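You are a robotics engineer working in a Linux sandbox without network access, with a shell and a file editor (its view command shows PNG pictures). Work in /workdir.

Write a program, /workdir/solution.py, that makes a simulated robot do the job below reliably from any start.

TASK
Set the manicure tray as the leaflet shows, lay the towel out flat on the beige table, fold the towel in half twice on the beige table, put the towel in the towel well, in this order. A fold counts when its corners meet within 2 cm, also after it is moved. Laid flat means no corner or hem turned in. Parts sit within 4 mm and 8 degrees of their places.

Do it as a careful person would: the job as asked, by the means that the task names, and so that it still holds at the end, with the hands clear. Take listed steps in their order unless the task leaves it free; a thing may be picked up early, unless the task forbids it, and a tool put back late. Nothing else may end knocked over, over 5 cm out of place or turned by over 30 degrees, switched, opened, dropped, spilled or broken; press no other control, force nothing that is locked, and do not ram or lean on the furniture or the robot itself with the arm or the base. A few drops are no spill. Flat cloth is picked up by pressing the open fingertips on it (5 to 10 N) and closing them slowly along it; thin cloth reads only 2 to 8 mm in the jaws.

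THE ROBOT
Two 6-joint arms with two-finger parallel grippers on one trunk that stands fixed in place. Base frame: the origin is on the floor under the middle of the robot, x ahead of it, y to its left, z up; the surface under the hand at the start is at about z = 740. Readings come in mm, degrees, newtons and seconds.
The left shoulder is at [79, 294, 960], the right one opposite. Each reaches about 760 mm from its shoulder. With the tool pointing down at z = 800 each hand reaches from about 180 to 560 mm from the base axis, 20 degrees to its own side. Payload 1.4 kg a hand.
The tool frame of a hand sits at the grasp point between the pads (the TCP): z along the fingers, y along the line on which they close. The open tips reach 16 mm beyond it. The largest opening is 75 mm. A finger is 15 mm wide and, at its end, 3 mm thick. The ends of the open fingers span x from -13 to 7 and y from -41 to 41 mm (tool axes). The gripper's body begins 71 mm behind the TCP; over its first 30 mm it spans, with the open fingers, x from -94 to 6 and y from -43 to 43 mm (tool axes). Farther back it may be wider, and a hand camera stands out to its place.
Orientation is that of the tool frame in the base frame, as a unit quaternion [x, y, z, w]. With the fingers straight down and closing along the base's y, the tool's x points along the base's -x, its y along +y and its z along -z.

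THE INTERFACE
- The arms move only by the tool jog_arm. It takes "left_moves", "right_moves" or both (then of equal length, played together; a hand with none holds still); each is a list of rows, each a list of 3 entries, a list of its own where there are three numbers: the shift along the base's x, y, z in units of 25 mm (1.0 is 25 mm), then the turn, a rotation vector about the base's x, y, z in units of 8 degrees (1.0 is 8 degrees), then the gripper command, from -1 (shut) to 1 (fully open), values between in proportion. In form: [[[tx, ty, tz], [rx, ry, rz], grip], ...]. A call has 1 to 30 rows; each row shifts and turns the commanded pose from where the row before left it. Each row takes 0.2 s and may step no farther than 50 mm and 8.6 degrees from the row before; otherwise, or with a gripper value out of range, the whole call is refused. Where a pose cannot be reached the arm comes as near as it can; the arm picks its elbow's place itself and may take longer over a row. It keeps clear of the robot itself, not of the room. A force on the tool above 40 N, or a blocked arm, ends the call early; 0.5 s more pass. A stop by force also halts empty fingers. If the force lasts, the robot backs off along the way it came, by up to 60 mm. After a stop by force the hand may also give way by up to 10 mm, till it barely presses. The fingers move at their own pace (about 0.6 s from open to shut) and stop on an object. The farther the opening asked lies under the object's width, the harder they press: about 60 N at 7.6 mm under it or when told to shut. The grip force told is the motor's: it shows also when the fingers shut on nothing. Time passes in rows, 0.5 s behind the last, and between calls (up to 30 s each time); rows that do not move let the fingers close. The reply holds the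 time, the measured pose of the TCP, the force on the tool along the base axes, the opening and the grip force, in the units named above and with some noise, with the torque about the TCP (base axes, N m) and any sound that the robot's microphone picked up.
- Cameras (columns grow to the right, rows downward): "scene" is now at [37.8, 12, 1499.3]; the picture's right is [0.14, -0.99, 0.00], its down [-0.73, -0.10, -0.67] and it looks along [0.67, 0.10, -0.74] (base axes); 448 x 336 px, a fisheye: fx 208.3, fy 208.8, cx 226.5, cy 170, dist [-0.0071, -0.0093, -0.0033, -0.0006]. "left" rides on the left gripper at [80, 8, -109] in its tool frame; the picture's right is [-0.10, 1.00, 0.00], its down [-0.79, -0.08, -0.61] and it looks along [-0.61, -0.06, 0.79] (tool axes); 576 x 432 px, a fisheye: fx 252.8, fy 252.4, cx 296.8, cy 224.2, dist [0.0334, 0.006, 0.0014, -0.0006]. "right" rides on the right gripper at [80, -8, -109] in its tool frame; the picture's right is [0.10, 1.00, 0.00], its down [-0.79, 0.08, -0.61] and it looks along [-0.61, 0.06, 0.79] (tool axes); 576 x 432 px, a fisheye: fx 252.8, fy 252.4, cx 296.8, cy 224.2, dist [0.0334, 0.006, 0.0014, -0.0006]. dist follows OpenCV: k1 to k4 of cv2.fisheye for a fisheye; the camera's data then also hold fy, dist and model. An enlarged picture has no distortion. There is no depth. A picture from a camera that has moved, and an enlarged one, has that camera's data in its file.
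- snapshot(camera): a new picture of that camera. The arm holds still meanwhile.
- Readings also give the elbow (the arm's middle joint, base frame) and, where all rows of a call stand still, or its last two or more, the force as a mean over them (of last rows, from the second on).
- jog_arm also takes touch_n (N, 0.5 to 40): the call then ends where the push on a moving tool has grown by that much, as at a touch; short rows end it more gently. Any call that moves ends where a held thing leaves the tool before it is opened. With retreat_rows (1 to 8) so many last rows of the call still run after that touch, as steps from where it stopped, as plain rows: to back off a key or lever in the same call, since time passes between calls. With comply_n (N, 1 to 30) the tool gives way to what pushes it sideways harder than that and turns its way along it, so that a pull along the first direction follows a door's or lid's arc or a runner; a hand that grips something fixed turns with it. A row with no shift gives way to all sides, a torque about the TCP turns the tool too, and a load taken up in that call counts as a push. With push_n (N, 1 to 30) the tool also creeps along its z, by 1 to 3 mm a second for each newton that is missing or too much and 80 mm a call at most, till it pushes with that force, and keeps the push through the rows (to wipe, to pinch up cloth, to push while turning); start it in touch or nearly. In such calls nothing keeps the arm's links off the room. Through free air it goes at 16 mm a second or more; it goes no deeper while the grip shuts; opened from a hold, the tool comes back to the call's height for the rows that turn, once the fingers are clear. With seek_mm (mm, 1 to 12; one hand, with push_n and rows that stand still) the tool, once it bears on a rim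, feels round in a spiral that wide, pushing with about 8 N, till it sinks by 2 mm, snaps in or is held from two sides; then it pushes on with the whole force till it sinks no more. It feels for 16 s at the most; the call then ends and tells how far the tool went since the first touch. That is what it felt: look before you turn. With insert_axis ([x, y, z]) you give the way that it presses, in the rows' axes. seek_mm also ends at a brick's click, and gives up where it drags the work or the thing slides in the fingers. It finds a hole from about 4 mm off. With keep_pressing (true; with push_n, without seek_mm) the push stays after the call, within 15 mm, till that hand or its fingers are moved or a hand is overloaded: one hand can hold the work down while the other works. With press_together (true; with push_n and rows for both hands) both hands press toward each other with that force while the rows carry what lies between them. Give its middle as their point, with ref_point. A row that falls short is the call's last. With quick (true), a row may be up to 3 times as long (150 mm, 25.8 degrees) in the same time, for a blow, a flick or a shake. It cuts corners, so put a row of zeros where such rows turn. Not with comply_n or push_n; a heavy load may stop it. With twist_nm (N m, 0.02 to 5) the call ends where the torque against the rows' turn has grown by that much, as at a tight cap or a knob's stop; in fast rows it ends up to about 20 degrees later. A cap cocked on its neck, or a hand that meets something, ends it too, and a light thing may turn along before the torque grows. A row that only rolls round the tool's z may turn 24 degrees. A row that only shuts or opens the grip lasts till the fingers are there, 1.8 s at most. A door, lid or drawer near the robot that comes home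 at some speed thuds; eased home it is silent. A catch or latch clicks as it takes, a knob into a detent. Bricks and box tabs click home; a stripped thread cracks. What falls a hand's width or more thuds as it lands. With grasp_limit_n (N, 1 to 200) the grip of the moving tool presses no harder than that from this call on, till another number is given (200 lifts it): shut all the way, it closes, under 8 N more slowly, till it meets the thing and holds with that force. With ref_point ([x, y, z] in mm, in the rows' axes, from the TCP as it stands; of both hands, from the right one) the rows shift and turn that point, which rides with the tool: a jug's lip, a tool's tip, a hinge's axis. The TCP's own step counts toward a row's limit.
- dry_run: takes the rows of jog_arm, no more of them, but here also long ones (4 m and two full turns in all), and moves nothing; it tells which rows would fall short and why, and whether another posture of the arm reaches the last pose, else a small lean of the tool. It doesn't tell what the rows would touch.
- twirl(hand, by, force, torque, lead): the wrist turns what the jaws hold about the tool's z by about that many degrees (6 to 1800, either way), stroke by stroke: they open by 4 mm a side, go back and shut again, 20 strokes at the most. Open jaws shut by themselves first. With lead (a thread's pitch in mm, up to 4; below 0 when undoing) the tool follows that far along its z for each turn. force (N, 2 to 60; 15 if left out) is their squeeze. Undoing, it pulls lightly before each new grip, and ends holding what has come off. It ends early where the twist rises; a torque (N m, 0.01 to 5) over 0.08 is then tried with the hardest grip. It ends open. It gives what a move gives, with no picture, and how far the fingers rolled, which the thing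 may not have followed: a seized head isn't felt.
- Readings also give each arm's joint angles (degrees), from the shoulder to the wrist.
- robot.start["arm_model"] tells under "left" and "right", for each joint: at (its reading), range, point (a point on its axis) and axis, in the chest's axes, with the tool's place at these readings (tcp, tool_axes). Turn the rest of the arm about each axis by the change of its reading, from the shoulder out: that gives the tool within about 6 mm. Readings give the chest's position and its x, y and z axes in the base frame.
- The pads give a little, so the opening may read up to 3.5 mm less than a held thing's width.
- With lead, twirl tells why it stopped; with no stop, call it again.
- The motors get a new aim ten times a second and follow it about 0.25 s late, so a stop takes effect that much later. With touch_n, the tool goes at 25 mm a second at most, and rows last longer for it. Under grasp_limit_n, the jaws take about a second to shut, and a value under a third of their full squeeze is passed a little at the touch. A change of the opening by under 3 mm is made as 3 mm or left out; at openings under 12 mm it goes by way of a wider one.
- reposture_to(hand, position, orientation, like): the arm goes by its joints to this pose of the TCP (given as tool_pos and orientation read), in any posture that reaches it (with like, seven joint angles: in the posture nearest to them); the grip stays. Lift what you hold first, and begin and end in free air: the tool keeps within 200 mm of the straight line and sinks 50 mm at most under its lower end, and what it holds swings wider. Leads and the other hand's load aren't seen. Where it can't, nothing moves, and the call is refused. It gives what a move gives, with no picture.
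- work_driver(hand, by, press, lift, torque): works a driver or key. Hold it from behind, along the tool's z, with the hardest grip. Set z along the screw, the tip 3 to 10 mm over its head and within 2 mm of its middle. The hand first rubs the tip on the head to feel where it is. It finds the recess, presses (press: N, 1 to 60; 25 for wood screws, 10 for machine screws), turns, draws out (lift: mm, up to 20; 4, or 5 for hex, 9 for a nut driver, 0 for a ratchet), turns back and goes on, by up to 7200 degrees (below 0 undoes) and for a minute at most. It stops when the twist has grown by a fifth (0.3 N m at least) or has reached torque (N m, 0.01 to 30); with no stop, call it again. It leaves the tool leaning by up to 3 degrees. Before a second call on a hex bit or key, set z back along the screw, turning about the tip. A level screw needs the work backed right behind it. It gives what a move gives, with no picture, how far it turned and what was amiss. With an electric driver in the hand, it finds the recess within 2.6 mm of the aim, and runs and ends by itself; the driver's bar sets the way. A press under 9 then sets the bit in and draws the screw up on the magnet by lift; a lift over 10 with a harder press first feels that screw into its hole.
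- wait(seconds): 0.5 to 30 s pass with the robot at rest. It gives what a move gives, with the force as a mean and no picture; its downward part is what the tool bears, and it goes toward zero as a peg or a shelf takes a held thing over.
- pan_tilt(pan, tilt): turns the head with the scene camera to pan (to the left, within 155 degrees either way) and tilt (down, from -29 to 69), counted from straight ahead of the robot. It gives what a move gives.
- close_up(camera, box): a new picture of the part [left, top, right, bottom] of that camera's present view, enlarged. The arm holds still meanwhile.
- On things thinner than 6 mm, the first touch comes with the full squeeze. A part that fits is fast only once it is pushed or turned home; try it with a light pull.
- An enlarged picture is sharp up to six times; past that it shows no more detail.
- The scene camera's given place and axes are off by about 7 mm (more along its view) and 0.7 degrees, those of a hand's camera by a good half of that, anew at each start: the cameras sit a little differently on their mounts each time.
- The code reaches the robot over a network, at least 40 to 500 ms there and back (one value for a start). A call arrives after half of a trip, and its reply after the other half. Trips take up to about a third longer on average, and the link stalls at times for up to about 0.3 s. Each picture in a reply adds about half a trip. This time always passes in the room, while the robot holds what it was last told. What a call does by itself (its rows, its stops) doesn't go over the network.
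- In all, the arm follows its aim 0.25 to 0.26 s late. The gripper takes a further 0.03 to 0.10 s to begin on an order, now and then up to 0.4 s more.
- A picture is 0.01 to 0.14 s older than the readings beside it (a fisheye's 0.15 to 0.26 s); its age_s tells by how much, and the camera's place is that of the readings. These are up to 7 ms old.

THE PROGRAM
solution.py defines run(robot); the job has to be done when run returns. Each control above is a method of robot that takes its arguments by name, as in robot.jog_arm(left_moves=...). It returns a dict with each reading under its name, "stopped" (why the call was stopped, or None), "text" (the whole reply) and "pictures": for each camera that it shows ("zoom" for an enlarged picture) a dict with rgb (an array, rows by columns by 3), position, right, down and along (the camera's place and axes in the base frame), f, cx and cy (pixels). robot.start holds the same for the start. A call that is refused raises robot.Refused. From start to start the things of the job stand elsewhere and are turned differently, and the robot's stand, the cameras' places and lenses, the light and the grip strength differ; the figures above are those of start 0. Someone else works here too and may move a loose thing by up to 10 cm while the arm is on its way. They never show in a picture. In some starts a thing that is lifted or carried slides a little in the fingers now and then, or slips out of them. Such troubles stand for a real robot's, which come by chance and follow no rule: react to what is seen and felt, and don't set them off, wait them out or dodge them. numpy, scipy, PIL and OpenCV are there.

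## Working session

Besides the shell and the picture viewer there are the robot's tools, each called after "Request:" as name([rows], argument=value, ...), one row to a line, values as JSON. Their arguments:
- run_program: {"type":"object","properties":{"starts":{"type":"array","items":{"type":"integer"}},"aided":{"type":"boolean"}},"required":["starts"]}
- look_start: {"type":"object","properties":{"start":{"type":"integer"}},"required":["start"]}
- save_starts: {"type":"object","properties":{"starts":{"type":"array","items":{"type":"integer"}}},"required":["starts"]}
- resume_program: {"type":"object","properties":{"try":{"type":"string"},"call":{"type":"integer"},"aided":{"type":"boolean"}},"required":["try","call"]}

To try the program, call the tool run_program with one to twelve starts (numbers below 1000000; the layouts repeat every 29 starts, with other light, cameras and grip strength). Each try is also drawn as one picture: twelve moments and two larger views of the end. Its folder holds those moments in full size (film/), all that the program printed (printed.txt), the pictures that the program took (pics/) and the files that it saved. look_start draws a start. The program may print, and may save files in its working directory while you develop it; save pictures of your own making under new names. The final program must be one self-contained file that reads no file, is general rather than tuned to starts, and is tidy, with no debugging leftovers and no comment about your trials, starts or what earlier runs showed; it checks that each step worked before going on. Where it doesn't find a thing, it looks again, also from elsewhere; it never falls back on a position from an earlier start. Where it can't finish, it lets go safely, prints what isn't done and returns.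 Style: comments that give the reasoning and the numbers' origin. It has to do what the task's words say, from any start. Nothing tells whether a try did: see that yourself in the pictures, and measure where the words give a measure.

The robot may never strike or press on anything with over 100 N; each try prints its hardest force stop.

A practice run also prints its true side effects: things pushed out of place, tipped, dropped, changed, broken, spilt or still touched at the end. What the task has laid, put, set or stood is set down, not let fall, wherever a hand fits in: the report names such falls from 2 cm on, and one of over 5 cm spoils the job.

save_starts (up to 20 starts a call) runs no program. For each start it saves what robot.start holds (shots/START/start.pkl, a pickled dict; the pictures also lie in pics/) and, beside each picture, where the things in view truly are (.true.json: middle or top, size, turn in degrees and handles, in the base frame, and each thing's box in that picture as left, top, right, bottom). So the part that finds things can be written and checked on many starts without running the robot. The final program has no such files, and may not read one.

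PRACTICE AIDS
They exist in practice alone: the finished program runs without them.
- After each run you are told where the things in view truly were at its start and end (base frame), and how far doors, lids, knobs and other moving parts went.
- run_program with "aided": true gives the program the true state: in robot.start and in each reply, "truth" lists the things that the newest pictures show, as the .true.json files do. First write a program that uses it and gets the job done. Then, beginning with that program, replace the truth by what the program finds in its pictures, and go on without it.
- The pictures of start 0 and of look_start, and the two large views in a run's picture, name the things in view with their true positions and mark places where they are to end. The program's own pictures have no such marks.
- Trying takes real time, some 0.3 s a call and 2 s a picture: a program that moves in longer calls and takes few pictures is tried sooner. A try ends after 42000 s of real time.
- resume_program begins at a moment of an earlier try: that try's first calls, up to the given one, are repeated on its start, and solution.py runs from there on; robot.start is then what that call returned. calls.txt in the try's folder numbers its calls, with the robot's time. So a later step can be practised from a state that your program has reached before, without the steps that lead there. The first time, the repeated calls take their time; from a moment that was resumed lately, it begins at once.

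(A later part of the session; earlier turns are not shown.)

View /workdir/v/m.png

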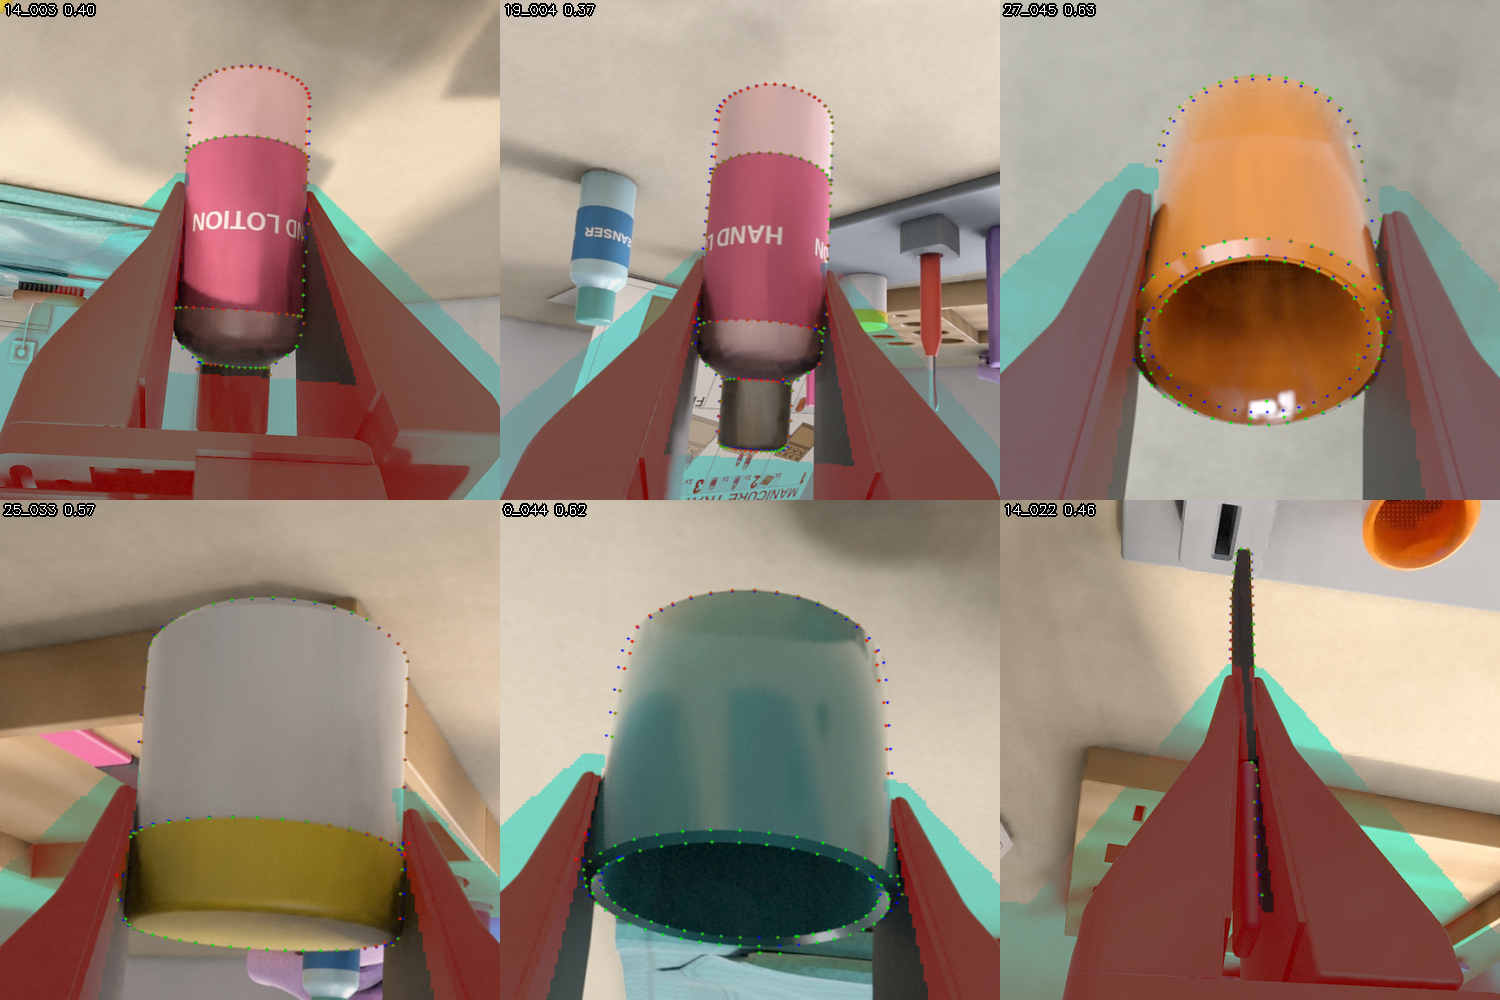

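```bash
cd /workdir; wc -l src/*.py; cat src/h_part.py
```

```text
   124 src/a_geom.py
    49 src/b_cam.py
    61 src/c_edges.py
   127 src/d_tray.py
   279 src/e_arm.py
   214 src/f_room.py
   251 src/g_rig.py
   214 src/h_part.py
   167 src/i_find.py
   284 src/j_set.py
   248 src/m_cloth.py
   385 src/n_towel.py
   120 src/o_fold.py
  2523 total


# Paints, read off close-ups against white in the table's light: log(red / green),
# log(blue / green), and the least and the greatest log brightness.
PAINTS = {
    "magenta": (1.1, 0.55, -1.2, 0.4), "pink": (0.25, 0.11, -0.7, 1.0), "white": (0.0, 0.0, -0.5, 1.2),
    "blue": (-0.9, 0.6, -1.6, 0.1), "sky": (-0.32, 0.11, -0.7, 0.9), "teal": (-0.85, 0.03, -2.0, 0.3),
    "purple": (0.2, 0.55, -1.2, 0.5), "black": (0.0, 0.1, -3.0, -1.2), "yellow": (0.13, -0.95, -0.5, 0.8),
    "red": (1.27, -0.22, -1.2, 0.2), "orange": (0.85, -1.0, -1.9, 0.2), "slate": (-0.12, 0.17, -1.1, 0.1),
    "teal lip": (-0.7, 0.03, -1.8, 0.6), "orange lip": (0.8, -0.9, -1.6, 0.6)}
TABLE_TINT = np.array([0.05, 0.0, -0.15])


def likeness(colours, paints, shade=0.0):
    """How well log colours match paints, from 0 to 1. Gloss and blur change the depth of a hue, but not its kind.

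    In the shade of a hand a paint may be so much darker, and what is nearly black shows no hue."""
    chroma, hue, light = colours[..., ::2] - colours[..., 1:2], paints[..., :2], colours.mean(-1)
    size = np.linalg.norm(hue, axis=-1)
    depth = np.clip((chroma * hue).sum(-1) / (size ** 2 + 1e-6), 0.65, 1.45)
    off = np.sum((chroma - depth[..., None] * hue) ** 2, -1) / (0.055 + 0.12 * size) ** 2
    beyond = np.maximum(np.maximum(paints[..., 2] - shade - light, light - paints[..., 3]), 0) / 0.2
    return np.exp(-0.5 * (off * (np.clip(light + 2.1, 0, 1) if shade else 1) + beyond ** 2))


class Shape:
    """A thing's form in its own axes: the origin under its foot, z up along it.

    Bands are (height, half width, paint below) from the foot up; over a cup's lip they go down again. The
    section is round, or with depth a rectangle that is so many times as deep as wide. grips are heights
    at which the pads may hold it. A glossy side mirrors the table for so many mm from its outline."""

    def __init__(self, bands, key=None, grips=(), depth=None, gloss=0.5):
        z, r = np.array([band[:2] for band in bands], float).T
        self.height, self.key, self.grips, self.depth, self.gloss = z.max(), key, grips, depth, gloss
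        self.half = r.max() * np.array([1.0, depth or 1.0])
        hollow = z[-1] < self.height
        self.profile = (z[:-2], r[:-2]) if hollow else (z, r)
        turn = np.radians(np.arange(0, 360, 9))
        section = np.c_[np.cos(turn), np.sin(turn)] if depth is None else np.array([[1, -1], [1, 1], [-1, 1], [-1, -1]]) * [1, depth]
        rings = np.array([np.c_[b * section, np.full(len(section), a)] for a, b in zip(np.r_[0, z, z[-1] - 300 * hollow], np.r_[0, r, 0])])
        onward = np.roll(rings, -1, 1)
        normals = np.cross(onward[1:] - rings[:-1], rings[1:] - onward[:-1])
        normals /= np.linalg.norm(normals, axis=-1, keepdims=True)
        names = [band[2] for band in bands] + [bands[0 if hollow else -1][2]]
        samples = []
        for k in range(1, len(rings) - 1):
            for i in range(len(section)):
                # An edge runs round the ring, and another one up from it; the face on its left comes first.
                edges = [(rings[k, i], onward[k, i], (k, i), (k - 1, i)), (rings[k, i], rings[k + 1, i], (k, i - 1), (k, i))]
                for a, b, left, right in edges[:2 - (k == len(rings) - 2)]:
                    length = np.linalg.norm(b - a)
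                    count = int(length / (3.5 + self.half[0] / 20)) + 1
                    # The edges of a lip have the same hue on both sides.
                    apart = not (hollow and k >= len(z) - 2)
                    samples += [np.r_[a + (b - a) * (j + 0.5) / count, (b - a) / length, normals[left], normals[right],
                                      PAINTS[names[left[0]]], apart, PAINTS[names[right[0]]], apart, length / count] for j in range(count)]
        self.points, self.along, *self.normals, left, right, self.weights = np.split(np.array(samples), [3, 6, 9, 12, 17, 22], 1)
        self.paints = left, right

    def edges(self, eye):
        """The outline and the borders between paints as seen from eye: points, their way along, the way out of
        the paint across the line of sight, that paint with whether another hue lies beyond, and weights."""
        sight = eye - self.points
        left, right = ((normal * sight).sum(1) > 0 for normal in self.normals)
        shown = (left != right) | left & (self.paints[0] != self.paints[1]).any(1)
        points, along, left = self.points[shown], self.along[shown], left[shown, None]
        sight = sight[shown] / np.linalg.norm(sight[shown], axis=1, keepdims=True)
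        out = np.cross(along, sight) * np.where(left, 1, -1)
        size = np.linalg.norm(out, axis=1)
        # One part of the thing may hide another.
        way = points[:, None] + sight[:, None] * np.arange(1.5, 45, 3)[:, None]
        wide = np.hypot(way[..., 0], way[..., 1]) if self.depth is None else np.abs(way[..., :2] / [1, self.depth]).max(-1)
        free = (wide > np.interp(way[..., 2], *self.profile, 0, 0) - 0.5).all(1) & (size > 0.2)
        columns = points, along, out / (size[:, None] + 1e-9), np.where(left, *(p[shown] for p in self.paints)), self.weights[shown, 0] * size
        return [column[free] for column in columns]


# Measured in close-ups. A key is the paint that a part is looked for by, and the height of that paint's middle.
SHAPES = {
    "cleanser": Shape([(0, 13.9, "sky"), (1, 15.1, "sky"), (21, 15.4, "sky"), (51.6, 15.4, "blue"), (59, 15, "sky"), (62, 13.1, "sky"),
                       (65.5, 10.1, "sky"), (82.8, 10.1, "teal"), (84, 8.8, "teal")], ("blue", 36), (38, 48)),
    "lotion": Shape([(0, 16.7, "pink"), (1.4, 18.1, "pink"), (21.5, 18.4, "pink"), (66.8, 18.4, "magenta"), (73.4, 18, "pink"),
                     (76.4, 16.1, "pink"), (80.9, 10.1, "pink"), (97.5, 10.1, "white"), (99, 9, "white")], ("magenta", 44), (45, 60)),
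    "file": Shape([(0, 8, "black"), (75, 8, "black"), (110, 8, "magenta")], ("magenta", 92), (60, 75, 92), 0.25),
    "block": Shape([(0, 12.5, "purple"), (85, 12.5, "purple")], ("purple", 42), (42, 56, 70), 1.0),
    "jar": Shape([(0, 18.7, "white"), (1.5, 20.3, "white"), (31.7, 20.6, "white"), (31.7, 21, "yellow"), (42.8, 21, "yellow"),
                  (44, 20.1, "yellow")], ("yellow", 41), (36,)),
    "cup": Shape([(0, 21.4, "teal"), (1.5, 22.7, "teal"), (40.8, 24.4, "teal"), (42, 23, "teal lip"), (40.8, 21.6, "teal lip")],
                 ("teal", 32), (34,), gloss=4.0),
    "pusher": Shape([(0, 5, "red"), (2, 6.1, "red"), (68.4, 6.1, "red"), (78.6, 3.1, "red"), (78.6, 2.5, "red"), (100, 2.7, "white"),
                     (106.5, 4.2, "white"), (112, 2.5, "white")], ("red", 45), (45, 57)),
    "pot": Shape([(0, 12.9, "orange"), (1, 13.7, "orange"), (35, 15.4, "orange"), (36, 14.2, "orange lip"), (35, 13, "orange lip")],
                 ("orange", 22), (30,), gloss=4.0)}


class Sight:
    """A view in colours that don't depend on the light. Its camera may be off by doubt mm.

    fingers, (a view, a mask in it), tells where the gripper is in the way."""

    def __init__(self, view, table, room, doubt, fingers=None, shade=0.0):
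        self.view, self.table, self.room, self.doubt, self.fingers, self.shade = view, table, room, doubt, fingers, shade
        self.image = cv2.GaussianBlur(log_colour(view.rgb), (0, 0), 0.7) - (table - TABLE_TINT).astype(np.float32)
        self.maps = {}

    def shows(self, points):
        """Which points are in the picture, and neither down in a hole nor behind the gripper."""
        shown = self.view.inside(self.view.project(points), 3) & (points[..., 2] > self.room.floor(points, 0.0) - 9)
        return shown & (sample(self.fingers[1], self.fingers[0].project(points)) < 0.1) if self.fingers else shown

    def match(self, paint, points):
        """How much each of these points looks like the paint."""
        if paint not in self.maps:
            self.maps[paint] = cv2.GaussianBlur(likeness(self.image, np.float32(paint), self.shade), (0, 0), 1.0)
        return sample(self.maps[paint], self.view.project(points))

    def measure(self, thing, shift, reach):
        """Looks across each edge of the thing, reach mm either way, for a sharp step with its paint inside.

        Gives the edges, their ways out, by how many mm the step lies farther out, how clear it is, and weights."""
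        points, along, out, paints, weights = thing.edges(self.view.p - shift)
        shown = self.shows(points + shift)
        if shown.sum() < 6:
            return np.zeros((0, 3)), np.zeros((0, 3)), np.zeros(0), np.zeros(0), np.zeros(0)
        points, along, out, paints, weights = (column[shown] for column in (points, along, out, paints, weights))
        pixel = np.linalg.norm(points.mean(0) - self.view.p) / self.view.f[0]
        step = max(0.7 * pixel, reach / 14, 0.2)
        deep, count = 4 + int(thing.shape.gloss / step), int(reach / step) + 1
        s = step * np.arange(-count - deep, count + 5)
        across = (points + shift)[:, None] + s[:, None] * out[:, None]
        colours = np.mean([sample(self.image, self.view.project(across + mm * along[:, None])) for mm in (-1, 0, 1)], 0)
        like, light = likeness(colours, paints[:, None, :4], self.shade), np.exp(colours)
        k = deep + np.arange(2 * count + 1)
        # A shadow or a gleam fades over many pixels; an edge is what changes faster than that.
        fine, slow = (np.linalg.norm(light[:, k + n] - light[:, k - n], axis=2) / n for n in (1, 4))
        sharp = np.maximum(fine - slow, 0) / (light.mean((1, 2))[:, None] + 0.1)
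        inside = np.max([like[:, k - n] for n in range(2, deep + 1)], 0)
        outside = likeness(colours[:, k + 3], paints[:, None, :4]) * paints[:, 4:]
        clear = (0.15 + 0.85 * inside) * (1 - 0.8 * outside)
        off, _ = best_peaks(s[k], np.sqrt(sharp) * ndimage.uniform_filter1d(clear, 3) * np.exp(-0.5 * (s[k] / reach) ** 2))
        clear = (clear * sharp / (sharp + 0.05))[np.arange(len(off)), np.round(off / step).astype(int) + count]
        return points, out, off, clear * self.shows(points + shift + off[:, None] * out), weights / (1 + pixel ** 2)


def spread(axes, mm, degrees):
    """Information matrix of a pose that may be off by so much along and about these axes."""
    axes = np.kron(np.eye(2), axes)
    return axes @ np.diag(np.r_[np.ones(3) * mm, np.ones(3) * np.radians(degrees)] ** -2) @ axes.T


class Thing:
    """A shape at a place. Its quality is the share of its edges that pictures bear out."""

    def __init__(self, shape, p, R, quality=0.0):
        self.shape, self.p, self.R, self.quality = shape, np.array(p, float), R, quality

    @property
    def middle(self):
        return self.at(self.shape.height / 2)

    @property
    def tilt(self):
        return math.degrees(math.acos(np.clip(self.R[2, 2], -1, 1)))

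    def at(self, height):
        return self.p + height * self.R[:, 2]

    def corners(self):
        a, b = self.shape.half
        return np.transpose(combinations([-a, a], [-b, b], [0, self.shape.height])) @ self.R.T + self.p

    def solid(self):
        # Thin things are thickened, or they could slip between the points that stand for a finger.
        return Solid(self.middle, self.R, np.r_[np.maximum(self.shape.half, 6), self.shape.height / 2], self.shape.depth is None)

    def edges(self, eye):
        points, along, out, paints, weights = self.shape.edges((eye - self.p) @ self.R)
        return points @ self.R.T + self.p, along @ self.R.T, out @ self.R.T, paints, weights

    def scan(self, sights, shifts, mm):
        """For each shift of the thing, how well its paints lie mm inside its edges and not mm outside."""
        score, total = np.zeros(len(shifts)), np.full(len(shifts), 1e-6)
        for sight in sights:
            points, _, out, paints, weights = (column[::3] for column in self.edges(sight.view.p - shifts.mean(0)))
            for paint in set(map(tuple, paints)):
                same = (paints == paint).all(1)
                moved = points[same] + shifts[:, None]
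                weight = sight.shows(moved) * weights[same]
                score += (weight * (sight.match(paint, moved - mm * out[same]) - sight.match(paint, moved + mm * out[same]))).sum(1)
                total += weight.sum(1)
        return score / np.maximum(total, 0.4 * total.max())

    def fitted(self, sights, prior, reaches=(8, 5, 3, 2, 1.5)):
        """The thing moved on to its edges in these sights; each camera may shift across its view meanwhile."""
        thing, count = Thing(self.shape, self.p, self.R), len(sights)
        info, moved = np.diag(np.r_[np.zeros(6), np.repeat([sight.doubt ** -2 for sight in sights], 2)]), np.zeros(6 + 2 * count)
        info[:6, :6] = prior
        for reach in reaches:
            rows = []
            for k, sight in enumerate(sights):
                across = sight.view.R[:, :2]
                points, out, *found = sight.measure(thing, across @ moved[6 + 2 * k:8 + 2 * k], reach)
                rows.append((np.c_[out, np.cross(points - thing.middle, out), np.kron(np.eye(count)[k], out @ across)], *found))
            J, off, clear, weights = map(np.concatenate, zip(*rows))
            if len(J) < 6:
                return Thing(self.shape, self.p, self.R)
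            # Neighbouring edges err together: 15 mm of edge count as one measure, good to 0.4 mm.
            d, _, left = robust_step(J, off, clear * weights / 15 / 0.4 ** 2, info, moved, max(0.7, reach / 2))
            moved += d
            R = rot(d[3:6]) @ thing.R
            thing = Thing(self.shape, thing.middle + d[:3] - R[:, 2] * self.shape.height / 2, R,
                          (clear * weights * np.exp(-left ** 2)).sum() / weights.sum())
        return thing
```

```bash
cd /workdir; cat src/i_find.py
```

```text
BOARD = Shape([(0, 150, "slate"), (8, 150, "slate")], depth=70 / 150)
HOLDERS = {"file holder": (113, 40), "pusher holder": (-35, -40)}       # on the board, from its middle
LEAFLET = Shape([(0, 210, "white"), (297, 210, "white")], depth=0.004)
SEEN = 0.3                                      # true fits have a quality of 0.5 to 0.8, false ones under 0.2


def shifts(xs, ys):
    return np.transpose(combinations(xs, ys, [0.0]))


def finger_mask(view, pose, opening, holding):
    """Where the gripper hides things from its own camera. What it holds is hidden by the fingers' fronts alone."""
    mask = np.zeros(view.rgb.shape[:2], np.float32)
    x, y, z, _, side = HAND_SHAPE.T
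    points = np.c_[x + 1, y + side * opening, z]
    rail = np.transpose(combinations([-90, 9], np.arange(-60, 61, 20), [-100, -60]))
    for piece in [points[(side == s) & ((x > 5) | (not holding))] for s in (-0.5, 0.5)] + [rail]:
        cv2.fillConvexPoly(mask, cv2.convexHull(view.project(piece @ pose[1].T + pose[0]).round().astype(np.int32)), 1.0)
    return mask if holding else cv2.dilate(mask, np.ones((7, 7)))


class Finder:
    """Finds the parts and what stands round them, and keeps the room's picture of them."""

    def __init__(self, rig):
        self.rig, self.room = rig, rig.room
        self.parts, self.board = {}, None

    def note(self, name, part):
        """Enters a part as standing or lying there; None while it is in a hand."""
        self.parts[name] = part
        self.room.solids.pop(name, None)
        if part:
            self.room.solids[name] = part.solid()

    def head_sight(self, points):
        return Sight(self.rig.close_view(points), self.rig.table_colour(), self.room, 2.5)

    def head_sights(self, low, high):
        """Enlarged pictures of a part of the table, in tiles of at most 300 mm."""
        xs, ys = (np.linspace(a, b, math.ceil((b - a) / 300) + 1) for a, b in zip(low, high))
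        return [self.head_sight(np.transpose(combinations(xs[i:i + 2], ys[j:j + 2], [TABLE_Z, TABLE_Z + 70])))
                for i in range(len(xs) - 1) for j in range(len(ys) - 1)]

    def hand_sight(self, arm, doubt=0.01):
        view = arm.look()
        fingers = finger_mask(view, arm.pose(), arm.opening, len(arm.load) > 0)
        bare = shifts(np.arange(self.rig.front + 10, 900, 6), np.arange(-700, self.rig.side, 6)) + TABLE_Z * UP
        px = view.project(bare[self.room.floor(bare, 15.0) == TABLE_Z])
        px = px[view.inside(px) & (np.linalg.norm(px - view.c, axis=1) < 290) & (sample(fingers, px) == 0)]
        px = np.unique(px.astype(int) // 6, axis=0) * 6
        return Sight(view, commonest(view.rgb[px[:, 1], px[:, 0]]), self.room, doubt, (view, fingers), 1.5 * (len(arm.load) > 0))

    def closer(self, arm, sight, thing):
        return Sight(arm.look_closely(sight.view, thing.corners()), sight.table, self.room, sight.doubt, sight.fingers, sight.shade)

    @staticmethod
    def best_of(guesses, sights, grid, mm, prior, count, reaches=(10, 6, 4, 3, 2, 1.5)):
        """Slides each guess over a grid, and fits the few that come out best."""
        scores = [guess.scan(sights, grid, mm) for guess in guesses]
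        best = np.argsort([-score.max() for score in scores])[:count]
        return max((Thing(guesses[k].shape, guesses[k].p + grid[scores[k].argmax()], guesses[k].R).fitted(sights, prior, reaches)
                    for k in best), key=lambda thing: thing.quality)

    def find_furniture(self):
        """Finds the leaflet, which leans back by 27 degrees, and the board with its two holders."""
        sight = self.head_sight(np.transpose(combinations([520, 850], [-520, 180], [TABLE_Z, 1000])))
        guesses = [Thing(LEAFLET, [680, -170, TABLE_Z], rz(turn) @ ry(27) @ rz(90)) for turn in range(-28, 29, 4)]
        leaflet = self.best_of(guesses, [sight], shifts(np.arange(-180, 181, 10), np.arange(-260, 261, 10)), 6.0,
                               spread(np.eye(3), (30, 30, 1), (2, 2, 6)), 3, (14, 10, 6, 4))
        sight = self.head_sight(np.transpose(combinations([self.rig.front, 720], [-560, -80], [TABLE_Z])))
        guesses = [Thing(BOARD, [self.rig.front + 200, -300, TABLE_Z], rz(turn)) for turn in range(-40, 41, 4)]
        self.board = self.best_of(guesses, [sight], shifts(np.arange(-120, 151, 10), np.arange(-200, 181, 10)), 6.0,
                                  spread(np.eye(3), (30, 30, 0.1), (0.1, 0.1, 6)), 3)
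        if min(leaflet.quality, self.board.quality) < 0.15:
            raise Trouble("the leaflet or the board is not in view")
        self.room.solids["leaflet"] = leaflet.solid()
        self.room.solids["board"] = Solid(self.board.middle, self.board.R, np.r_[BOARD.half, 4])
        for name, xy in HOLDERS.items():
            self.room.solids[name] = Solid(self.board.p + self.board.R @ at(xy, 14), self.board.R, [15, 15, 14])
        return leaflet

    def refitted(self, part, sights):
        """Fits a part anew near where it was found."""
        return part.fitted(sights, spread(np.eye(3), (5, 5, 2), 0.8 if part.tilt < 1 else (4, 4, 8)) if part.shape.depth is None
                           else spread(np.eye(3), (5, 5, 2), (2, 2, 8)))

    def rested(self, part, sights):
        """Fits a part again; one that is nearly upright or level is just so, as it rests on something flat."""
        shape, R = part.shape, part.R
        tilt = next((angle for angle in (0, 90) if abs(part.tilt - angle) < 7), None)
        if tilt is None:
            return part.fitted(sights, spread(np.eye(3), (8, 8, 4), 6))
        R = rot(unit(np.cross(UP, R[:, 2])) * math.radians(tilt - part.tilt)) @ R
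        p = part.middle - R[:, 2] * shape.height / 2
        if tilt == 0:
            # In a holder or a hole the foot is 18 mm under the rim.
            floor = self.room.floor(p, 0.0)
            p[2] = floor - 18 * (floor > p[2] + 9)
        return Thing(shape, p, R).fitted(sights, spread(np.eye(3), (8, 8, 1 if tilt == 0 else 4), (1, 1, 10)))

    def search(self, name, sights, low, high):
        """Looks for a part, standing or lying, wherever the sights agree on a patch of its key paint."""
        shape, found = SHAPES[name], []
        spins = [0] if shape.depth is None else range(0, 90 if shape.depth == 1 else 180, 15)
        grid = np.dstack(np.meshgrid(np.arange(low[0], high[0], 4.0), np.arange(low[1], high[1], 4.0), [0.0]))
        floor = self.room.floor(grid, 0.0)
        floor[floor > TABLE_Z + TRAY_TOP] -= 18
        for turns, foot in (([rz(spin) for spin in spins], 0), ([rz(yaw) @ ry(90) @ rz(90) for yaw in range(0, 360, 15)], shape.half[1])):
            points = grid + (floor + foot + shape.key[1] * turns[0][2, 2])[..., None] * UP
            shown = np.array([sight.shows(points) for sight in sights])
            votes = (shown * [sight.match(PAINTS[shape.key[0]], points) for sight in sights]).sum(0) / (shown.sum(0) + 0.5)
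            # A large patch of the paint is the towel or the clothes.
            votes = cv2.GaussianBlur(votes, (0, 0), 1.2) - 1.2 * cv2.blur(votes, (23, 23))
            peaks = (votes == ndimage.maximum_filter(votes, 9)) & (votes > max(0.05, 0.4 * votes.max()))
            for point in points[peaks][np.argsort(-votes[peaks])[:3]]:
                near = [sight for sight in sights if sight.shows(point)]
                guesses = [Thing(shape, point - R[:, 2] * shape.key[1], R) for R in turns]
                best = self.best_of(guesses, near, shifts(*[np.arange(-16, 17, 4)] * 2), 2.5, spread(np.eye(3), (10, 10, 4), 15), 3)
                found.append(self.rested(best, near))
                if found[-1].quality > 0.55:
                    return found[-1]
        return max(found, key=lambda part: part.quality, default=None)

    def look_down_on(self, arm, target):
        """A sight of the target from 330 mm, in the half of the picture that the fingers leave free."""
        turn, pitch = combinations(range(-60, 61, 20), range(-10, 41, 10))
        R = tool_R(arm.heading(target) + turn, pitch)
        joints = arm.inverse(at(target, TABLE_Z + 20) - R @ (330 * unit([-0.31, 0, 0.95]) + arm.mount[0]), R)
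        cost = 0.2 * np.abs(turn) + np.abs(pitch) + 999 * (arm.margin(joints) < 6) + 999 * (self.room.gaps(arm, joints, 75.0) < 30)
        if cost.min() > 999:
            raise NoWay("no place to look from")
        self.room.travel(arm, joints[cost.argmin()], 75.0, 45.0)
        arm.jaws(75)
        return self.hand_sight(arm, 2.0)

    def survey(self, names):
        """Makes sure where these parts are. Those that are not where they were are looked for, from the head
        and from a hand: first round the board, then all over the table. Returns those that are not found."""
        rig, middle = self.rig, self.board.middle[:2]
        for wide, low, high, targets in (
                (False, (rig.front - 10, middle[1] - 380), middle + (350, 130), middle + [(-80, -120), (140, -60), (120, -230)]),
                (True, (rig.front - 10, -760), (790, rig.side), [(330, -540), (520, -330), (310, -200), rig.tray[:2]])):
            rig.rest_both()
            rig.overview()
            known = [name for name in names if self.parts.get(name)]
            sights = self.head_sights(low, high)
            names = [name for name in names if name not in known or self.parts[name].fitted(
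                sights + [self.head_sight(self.parts[name].corners())] * (not any(s.shows(self.parts[name].middle) for s in sights)),
                spread(np.eye(3), 1.0, 1.0), (4, 2)).quality < SEEN]
            if not names:
                break
            # Till they are found, they may be anywhere, and as tall as the tallest.
            self.room.solids["unknown"] = upright_box(at(low, TABLE_Z), at(high, TABLE_Z + 125))
            for target in targets:
                with contextlib.suppress(Trouble):
                    sights.append(self.look_down_on(rig.arms["right"], target))
            del self.room.solids["unknown"]
            for name in names:
                part = self.search(name, sights, low, high)
                self.note(name, part if part and part.quality > SEEN else None)
            names = [name for name in names if not self.parts[name]]
            if not names:
                break
        return names
```

```bash
cd /workdir; cat src/j_set.py
```

```text
ORDER = ("lotion", "cleanser", "block", "file", "cup", "jar", "pot", "pusher")      # the leaflet's steps 2 to 5, two parts each
HOLE_DEPTH = TRAY_TOP - TRAY_FLOOR
PAD = np.array([-2.0, 0.0, 4.0])                # where a part's axis crosses the pads (tool axes)
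SQUEEZE = 22                                    # newtons: firm on the heaviest bottle, and no harm to plastic


class Grasps:
    """The ways to hold a shape, as tool poses in its own axes, by kind and by turn.

    The pads close across its axis, the hand leaning from it by some angle. The turns
    of one kind look alike, so it may be taken with one of them and set down with another."""

    def __init__(self, shape):
        self.turns = np.arange(0, 360, 15 if shape.depth is None else 90 if shape.depth == 1 else 180)
        side, lean, height = combinations((0, 90) if len(self.turns) == 2 else (0,),
                                          (-55, -45, -30, -15, 0, 15, 30, 42, 52, 62, 75, 90), shape.grips)
        self.R = rz(side[:, None] + self.turns) @ (ry(-lean) @ DOWN_TOOL)[:, None]
        self.p = height[:, None, None] * UP - self.R @ PAD
        self.width = 2 * np.where(side, *shape.half)
        # The hand backs off till its tips are past the top or the side, and a little more.
        cos, sin = np.cos(np.radians(lean)) + 1e-6, np.abs(np.sin(np.radians(lean))) + 1e-6
        self.back = np.maximum(np.minimum((shape.height - height) / cos + 12, (shape.half[0] + 8 * cos) / sin + 12) + 20, 48)
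        # With a lean of 15 degrees the camera sees both the part's foot and the tray well.
        self.cost = 0.008 * (lean - 15) ** 2 + 0.25 * side + 0.1 * np.abs(height - shape.height / 2)


class Move:
    """A planned way to take a part: the tool's pose, the jaws' room on each side, and where the part is to go."""

    def __init__(self, cost, arm=None, part=None, pose=None, width=0.0, room=0.0, back=0.0, goal=None):
        self.cost, self.arm, self.part, self.pose, self.width, self.room, self.back, self.goal = cost, arm, part, pose, width, room, back, goal

    def hover(self):
        return self.pose[0] - self.back * self.pose[1][:, 2], self.pose[1]


class Setting:
    """Puts the parts in their holes."""

    def __init__(self, rig):
        self.rig, self.room, self.finder = rig, rig.room, Finder(rig)
        self.held = None                        # the part in the hand, in the tool's axes

    def hole(self, name, tray=None):
        R, p = tray or tray_pose(self.rig.tray)
        return Thing(SHAPES[name], p + R @ at(HOLES[name], TRAY_FLOOR), R)

    def is_set(self, name):
        part = self.finder.parts.get(name)
        return bool(part) and np.linalg.norm(part.p - self.hole(name).p) < 6 and part.tilt < 7

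    def filled(self):
        return [name for name in ORDER if self.is_set(name)]

    def follow_tray(self):
        """Looks whether the tray has been moved; what stands in it has then gone along."""
        rig, filled = self.rig, self.filled()
        place = tray_place(rig.find_tray(filled))
        if (np.abs(wrap(place - rig.tray)) > [3.0, 3.0, 1.0]).any():
            rig.set_tray(place)
            for name in filled:
                self.finder.note(name, self.hole(name))

    def rate(self, arm, name, p, R, opening, back, most):
        """Tool poses round a part, raised by up to most mm till the tips clear what is under them, and their costs."""
        tips = p[:, None] + np.transpose(combinations([-9, 6], np.r_[-1, -0.6, 0.6, 1] * (opening / 2 + 3), [TIP])) @ np.swapaxes(R, 1, 2)
        rise = np.maximum((self.room.floor(tips, 2.0) + 1.5 - tips[..., 2]).max(1), 0)
        p, cost, away = p + rise[:, None] * UP, 1.5 * rise + 999 * (rise > most), back[:, None] * R[..., 2]
        for k, point in enumerate((p, p - away / 2, p - away, p + 45 * UP)):
            joints = arm.inverse(point, R)
            cost[arm.margin(joints) < 3] = 999
            some = cost < 300
            if some.any():
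                gaps, shapes = self.room.gaps_to_things(arm, joints[some], opening, (name,) + LOW_THINGS)
                gaps = np.minimum(gaps, gaps_between(shapes, self.room.other_arm(arm)))
                low = (shapes[0][0][..., 2] - shapes[1] - self.room.floor(shapes[0][0], 2.0)).min(1)
                cost[some] += (strain(arm, joints[some]) + 0.12 * np.clip(18 - gaps, 0, None) ** 2) * (1, 0.3, 0.3, 0.3)[k]
                cost[some] += 999 * ((gaps < 2.5) | (low < 1))
        return p, cost

    def rate_grasps(self, arm, name, part, room, most):
        grasps = Grasps(part.shape)
        p, R = part.p + grasps.p @ part.R.T, part.R @ grasps.R
        p, cost = self.rate(arm, name, p.reshape(-1, 3), R.reshape(-1, 3, 3), grasps.width.max() + 2 * room,
                            np.repeat(grasps.back, len(grasps.turns)), most)
        return p.reshape(grasps.p.shape), R, cost.reshape(grasps.p.shape[:2])

    def plan(self, name, part, goal, arms):
        """The best way for one of these arms to take the part so that it can also set it down at goal."""
        shape, best = part.shape, Move(300.0)
        grasps, parts = Grasps(shape), [part]
        if shape.depth is None:
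            across = unit(np.cross(UP, part.R[:, 2])) if part.tilt > 3 else unit(np.cross(part.R[:, 2], [1, 0, 0]))
            parts = [Thing(shape, part.p, np.c_[np.cross(across, part.R[:, 2]), across, part.R[:, 2]])]
        elif shape.depth == 1 and part.tilt > 45:
            parts.append(Thing(shape, part.at(shape.height), part.R @ rx(180)))
        for arm in arms:
            setting = grasps.cost + self.rate_grasps(arm, name, goal, 5.0, 6.0 if goal.tilt < 45 else 14.0)[2].min(1) + 20 * (arm.hand == "left")
            for part, room in ((part, room) for part in parts for room in (9.0, 5.0) if setting.min() + 4 * (9 - room) < best.cost):
                p, R, cost = self.rate_grasps(arm, name, part, room, 14.0)
                cost += setting[:, None] + 4 * (9 - room) + 0.1 * np.abs(arm.inverse(p, R) - arm.joints()).max(-1)
                k = np.unravel_index(cost.argmin(), cost.shape)
                if cost[k] < best.cost:
                    best = Move(cost[k], arm, part, (p[k], R[k]), grasps.width[k[0]], room, grasps.back[k[0]], goal)
        return best

    def stops(self, name):
        """Places in the empty towel well where a part can be stood, or laid, to be taken anew."""
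        shape, (R, p) = SHAPES[name], tray_pose(self.rig.tray)
        spots = [p + R @ at(WELL_CENTRE + [u, 0], TRAY_FLOOR) for u in (-45, 45)]
        stood = [Thing(shape, spot, rz(turn)) for spot in spots for turn in (0, 45)[:1 + (shape.depth == 1)] if shape.half.min() > 10]
        middle = p + R @ at(WELL_CENTRE, TRAY_FLOOR + shape.half[1])
        return stood + [Thing(shape, middle - axes[:, 2] * shape.height / 2, axes) for axes in rz(np.arange(0, 360, 45)) @ ry(90) @ rz(90)]

    def choose(self, name):
        """The best next move for a part: into its hole, or else to a stop from where it can go there."""
        part, hole, arms = self.finder.parts[name], self.hole(name), list(self.rig.arms.values())[::-1]
        best = self.plan(name, part, hole, arms)
        least = best.cost
        for stop in self.stops(name):
            # Setting down and taking anew is a risk of its own, the more so for a part that can roll.
            detour = 80 + 50 * (stop.tilt > 45)
            first = self.plan(name, part, stop, arms) if detour < least else best
            if first.cost + detour < least:
                total = first.cost + detour + self.plan(name, stop, hole, arms).cost
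                least, best = min((least, best), (total, first), key=lambda choice: choice[0])
        if not best.arm:
            raise Trouble("no hand can get at the %s" % name)
        return best

    def look_again(self, arm, name):
        """Refits the part and its neighbours from the hand, which makes up for the arm's own errors there."""
        finder, sight = self.finder, self.finder.hand_sight(arm)
        for other, part in list(finder.parts.items()):
            if other == name or part and not self.is_set(other) and np.linalg.norm(part.middle - finder.parts[name].middle) < 110:
                found = finder.refitted(part, [finder.closer(arm, sight, part) if other == name else sight])
                if found.quality > SEEN:
                    finder.note(other, found)
                elif other == name:
                    finder.note(name, None)
                    raise Trouble("the %s is no longer there" % name)
        return finder.parts[name]

    def pick(self, name, move):
        arm, shape = move.arm, SHAPES[name]
        for _ in range(3):
            hover = arm.inverse(*move.hover())
            wide = next((mm for mm in (75.0, 55.0) if mm > move.width + 18 and self.room.gaps(arm, [hover], mm)[0] > 10), move.width + 2 * move.room)
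            self.room.travel(arm, hover, wide, then=[arm.inverse(*move.pose)])
            arm.jaws(wide)
            move = self.plan(name, self.look_again(arm, name), move.goal, [arm])
            if not move.arm:
                raise Trouble("the hand cannot get at the %s" % name)
            if (np.array(pose_gap(arm.pose(), move.hover())) < (15, 8)).all():
                break
        else:
            raise Trouble("the %s looks different from each side" % name)
        p, R = move.pose
        arm.through([move.hover()], opening=move.width + 2 * move.room, still=2)
        arm.through([(p - (move.back - 12) * R[:, 2], R)], step=10.0)
        arm.settle(p - (move.back - 12) * R[:, 2], R, mm=1.2, tries=3)
        arm.through([(p - 5 * R[:, 2], R)], step=8.0)
        arm.settle(p, R, mm=1.0, tries=3)
        if abs(arm.jaws(0, rows=6, grasp_limit_n=SQUEEZE) - move.width + 1.5) > 4 or arm.opening < EMPTY:
            self.release(arm, move.width + 2 * move.room, move.back)
            self.finder.note(name, None)
            raise Trouble("the jaws did not close on the %s" % name)
        # Closing has moved the part into the plane between the pads.
        p, R = arm.pose()
        axes, middle = R.T @ move.part.R, (move.part.middle - p) @ R * [1, 0, 1]
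        axes = rot(np.cross(axes[:, 2], unit(axes[:, 2] * [1, 0, 1]))) @ axes
        self.hold(arm, Thing(shape, middle - axes[:, 2] * shape.height / 2, axes))
        self.finder.note(name, None)
        arm.through([(p + 45 * UP, R)], step=9.0, still=2)

    def hold(self, arm, held):
        radius = np.linalg.norm(held.shape.half) if held.shape.depth else held.shape.half[0]
        self.held = held
        arm.load = np.array([np.r_[held.at(z), radius + 1] for z in np.linspace(0.6 * radius, held.shape.height - 0.6 * radius, 6)])

    def see_held(self, arm):
        """Measures how the part sits in the fingers, where it may have slid; returns the wide sight."""
        (p, R), held, sight = arm.pose(), self.held, self.finder.hand_sight(arm)
        part = Thing(held.shape, p + R @ held.p, R @ held.R)
        close, prior = self.finder.closer(arm, sight, part), spread(R, (4, 1.5, 4), (1.2, 6, 1.2))
        found = part.fitted([close], prior, (6, 4, 2, 1.5, 1.5))
        if found.quality < 0.45:
            guesses = [Thing(part.shape, p + turn @ (part.p - p), turn @ part.R) for turn in R @ ry(np.arange(-40, 41, 10)) @ R.T]
            grid = np.transpose(combinations(np.arange(-16, 17, 4), [0], np.arange(-16, 29, 4))) @ R.T
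            found = max(found, self.finder.best_of(guesses, [sight], grid, 2.5, prior, 3), key=lambda thing: thing.quality)
        if found.quality > SEEN:
            self.hold(arm, Thing(part.shape, (found.p - p) @ R, R.T @ found.R))
        return sight

    def tool_for(self, goal, turn):
        R = goal.R @ rz(turn) @ self.held.R.T
        return goal.p - R @ self.held.p, R

    def release(self, arm, opening, back):
        self.held, arm.load = None, np.zeros((0, 4))
        arm.jaws(opening, rows=4, grasp_limit_n=200)
        p, R = arm.pose()
        arm.through([(p - back * R[:, 2], R)], step=9.0, still=2)

    def put(self, name, move, goal):
        """Brings the held part to goal, its hole or a stop, and lets go there."""
        arm, turns, opening = move.arm, Grasps(goal.shape).turns, move.width + 10
        in_hole = np.linalg.norm(goal.p - self.hole(name).p) < 1
        self.see_held(arm)
        load, arm.load = arm.load, np.zeros((0, 4))
        p, R = self.tool_for(goal, turns)
        raised, cost = self.rate(arm, name, p, R, opening, np.full(len(turns), move.back), 9.0 if in_hole else 17.0)
        k, arm.load = (cost + 0.05 * np.abs(arm.inverse(p, R) - arm.joints()).max(1)).argmin(), load
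        if cost[k] > 300:
            raise NoWay("the %s cannot be set down as it is held" % name)
        # Where the fingertips would meet the tray first, the part is let go those few mm above its floor.
        p, R, short = p[k], R[k], raised[k, 2] - p[k, 2]
        self.room.travel(arm, arm.inverse(p + 45 * UP, R), step=25.0, then=[arm.inverse(p, R)])
        for tries in range(4):
            for rise in (HOLE_DEPTH + 12, HOLE_DEPTH + 5)[:1 + in_hole]:
                arm.through([(p + rise * UP, R)], step=8.0, still=3)
                sight = self.see_held(arm)
                if in_hole:
                    goal = self.hole(name, self.see_tray(sight, name))
                p, R = self.tool_for(goal, turns[k])
            arm.settle(p + (HOLE_DEPTH + 2) * UP, R, mm=0.7)
            if self.lower(arm, p + (short or -1) * UP, R):
                break
        else:
            arm.through([(p + 45 * UP, R)], step=8.0)
            raise NoWay("the %s does not go down into its place" % name)
        self.release(arm, opening, move.back)
        self.finder.note(name, goal)
        self.look_again(arm, name)

    def see_tray(self, sight, name):
        """The tray's axes and origin as this hand sees them."""
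        fit = fit_tray(sight.view, self.rig.tray, self.filled() + [name], near=True)
        if fit.count < 40 or fit.share < 0.45:
            raise Trouble("the tray is not where it was")
        return sight.view.R @ fit.R, sight.view.p + sight.view.R @ fit.t

    def lower(self, arm, p, R):
        """Lowers the tool to this pose, pushing a little if it stays short; tells whether it got there."""
        way = arm.commands(arm.solve(line([arm.pose(), (p, R)], 3.0)))
        drive({arm: (way + way[-1:] * 2, [arm.grip] * (len(way) + 2))})
        for newtons in (2, 5):
            if arm.pose()[0][2] - p[2] > 3:
                drive({arm: ([way[-1] + arm.pressing([0, 0, -newtons])] * 2, [arm.grip] * 2)})
        return arm.pose()[0][2] - p[2] < 5

    def put_back(self, name, move):
        """After a mishap: sets down what is still held where it came from, or else in the well."""
        arm = move.arm
        if arm.opening > max(EMPTY, move.width - 8):
            for goal in [move.part] + self.stops(name):
                with contextlib.suppress(Trouble):
                    return self.held and self.put(name, move, goal)
        if self.held:
            self.held, arm.load = None, np.zeros((0, 4))
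            arm.jaws(75, rows=4, grasp_limit_n=200)

    def set_part(self, name):
        """Tells whether the part stands in its hole after at most eight goes."""
        for _ in range(8):
            move = None
            try:
                self.rig.rest_both()
                self.follow_tray()
                if name in self.finder.survey([other for other in ORDER if not self.is_set(other)]):
                    raise Trouble("the %s is nowhere to be seen" % name)
                if not self.is_set(name):
                    move = self.choose(name)
                    self.pick(name, move)
                    self.put(name, move, move.goal)
            except Trouble as trouble:
                print("Tray:", trouble)
                if self.held:
                    self.put_back(name, move)
            if self.is_set(name):
                return True
        return False
```

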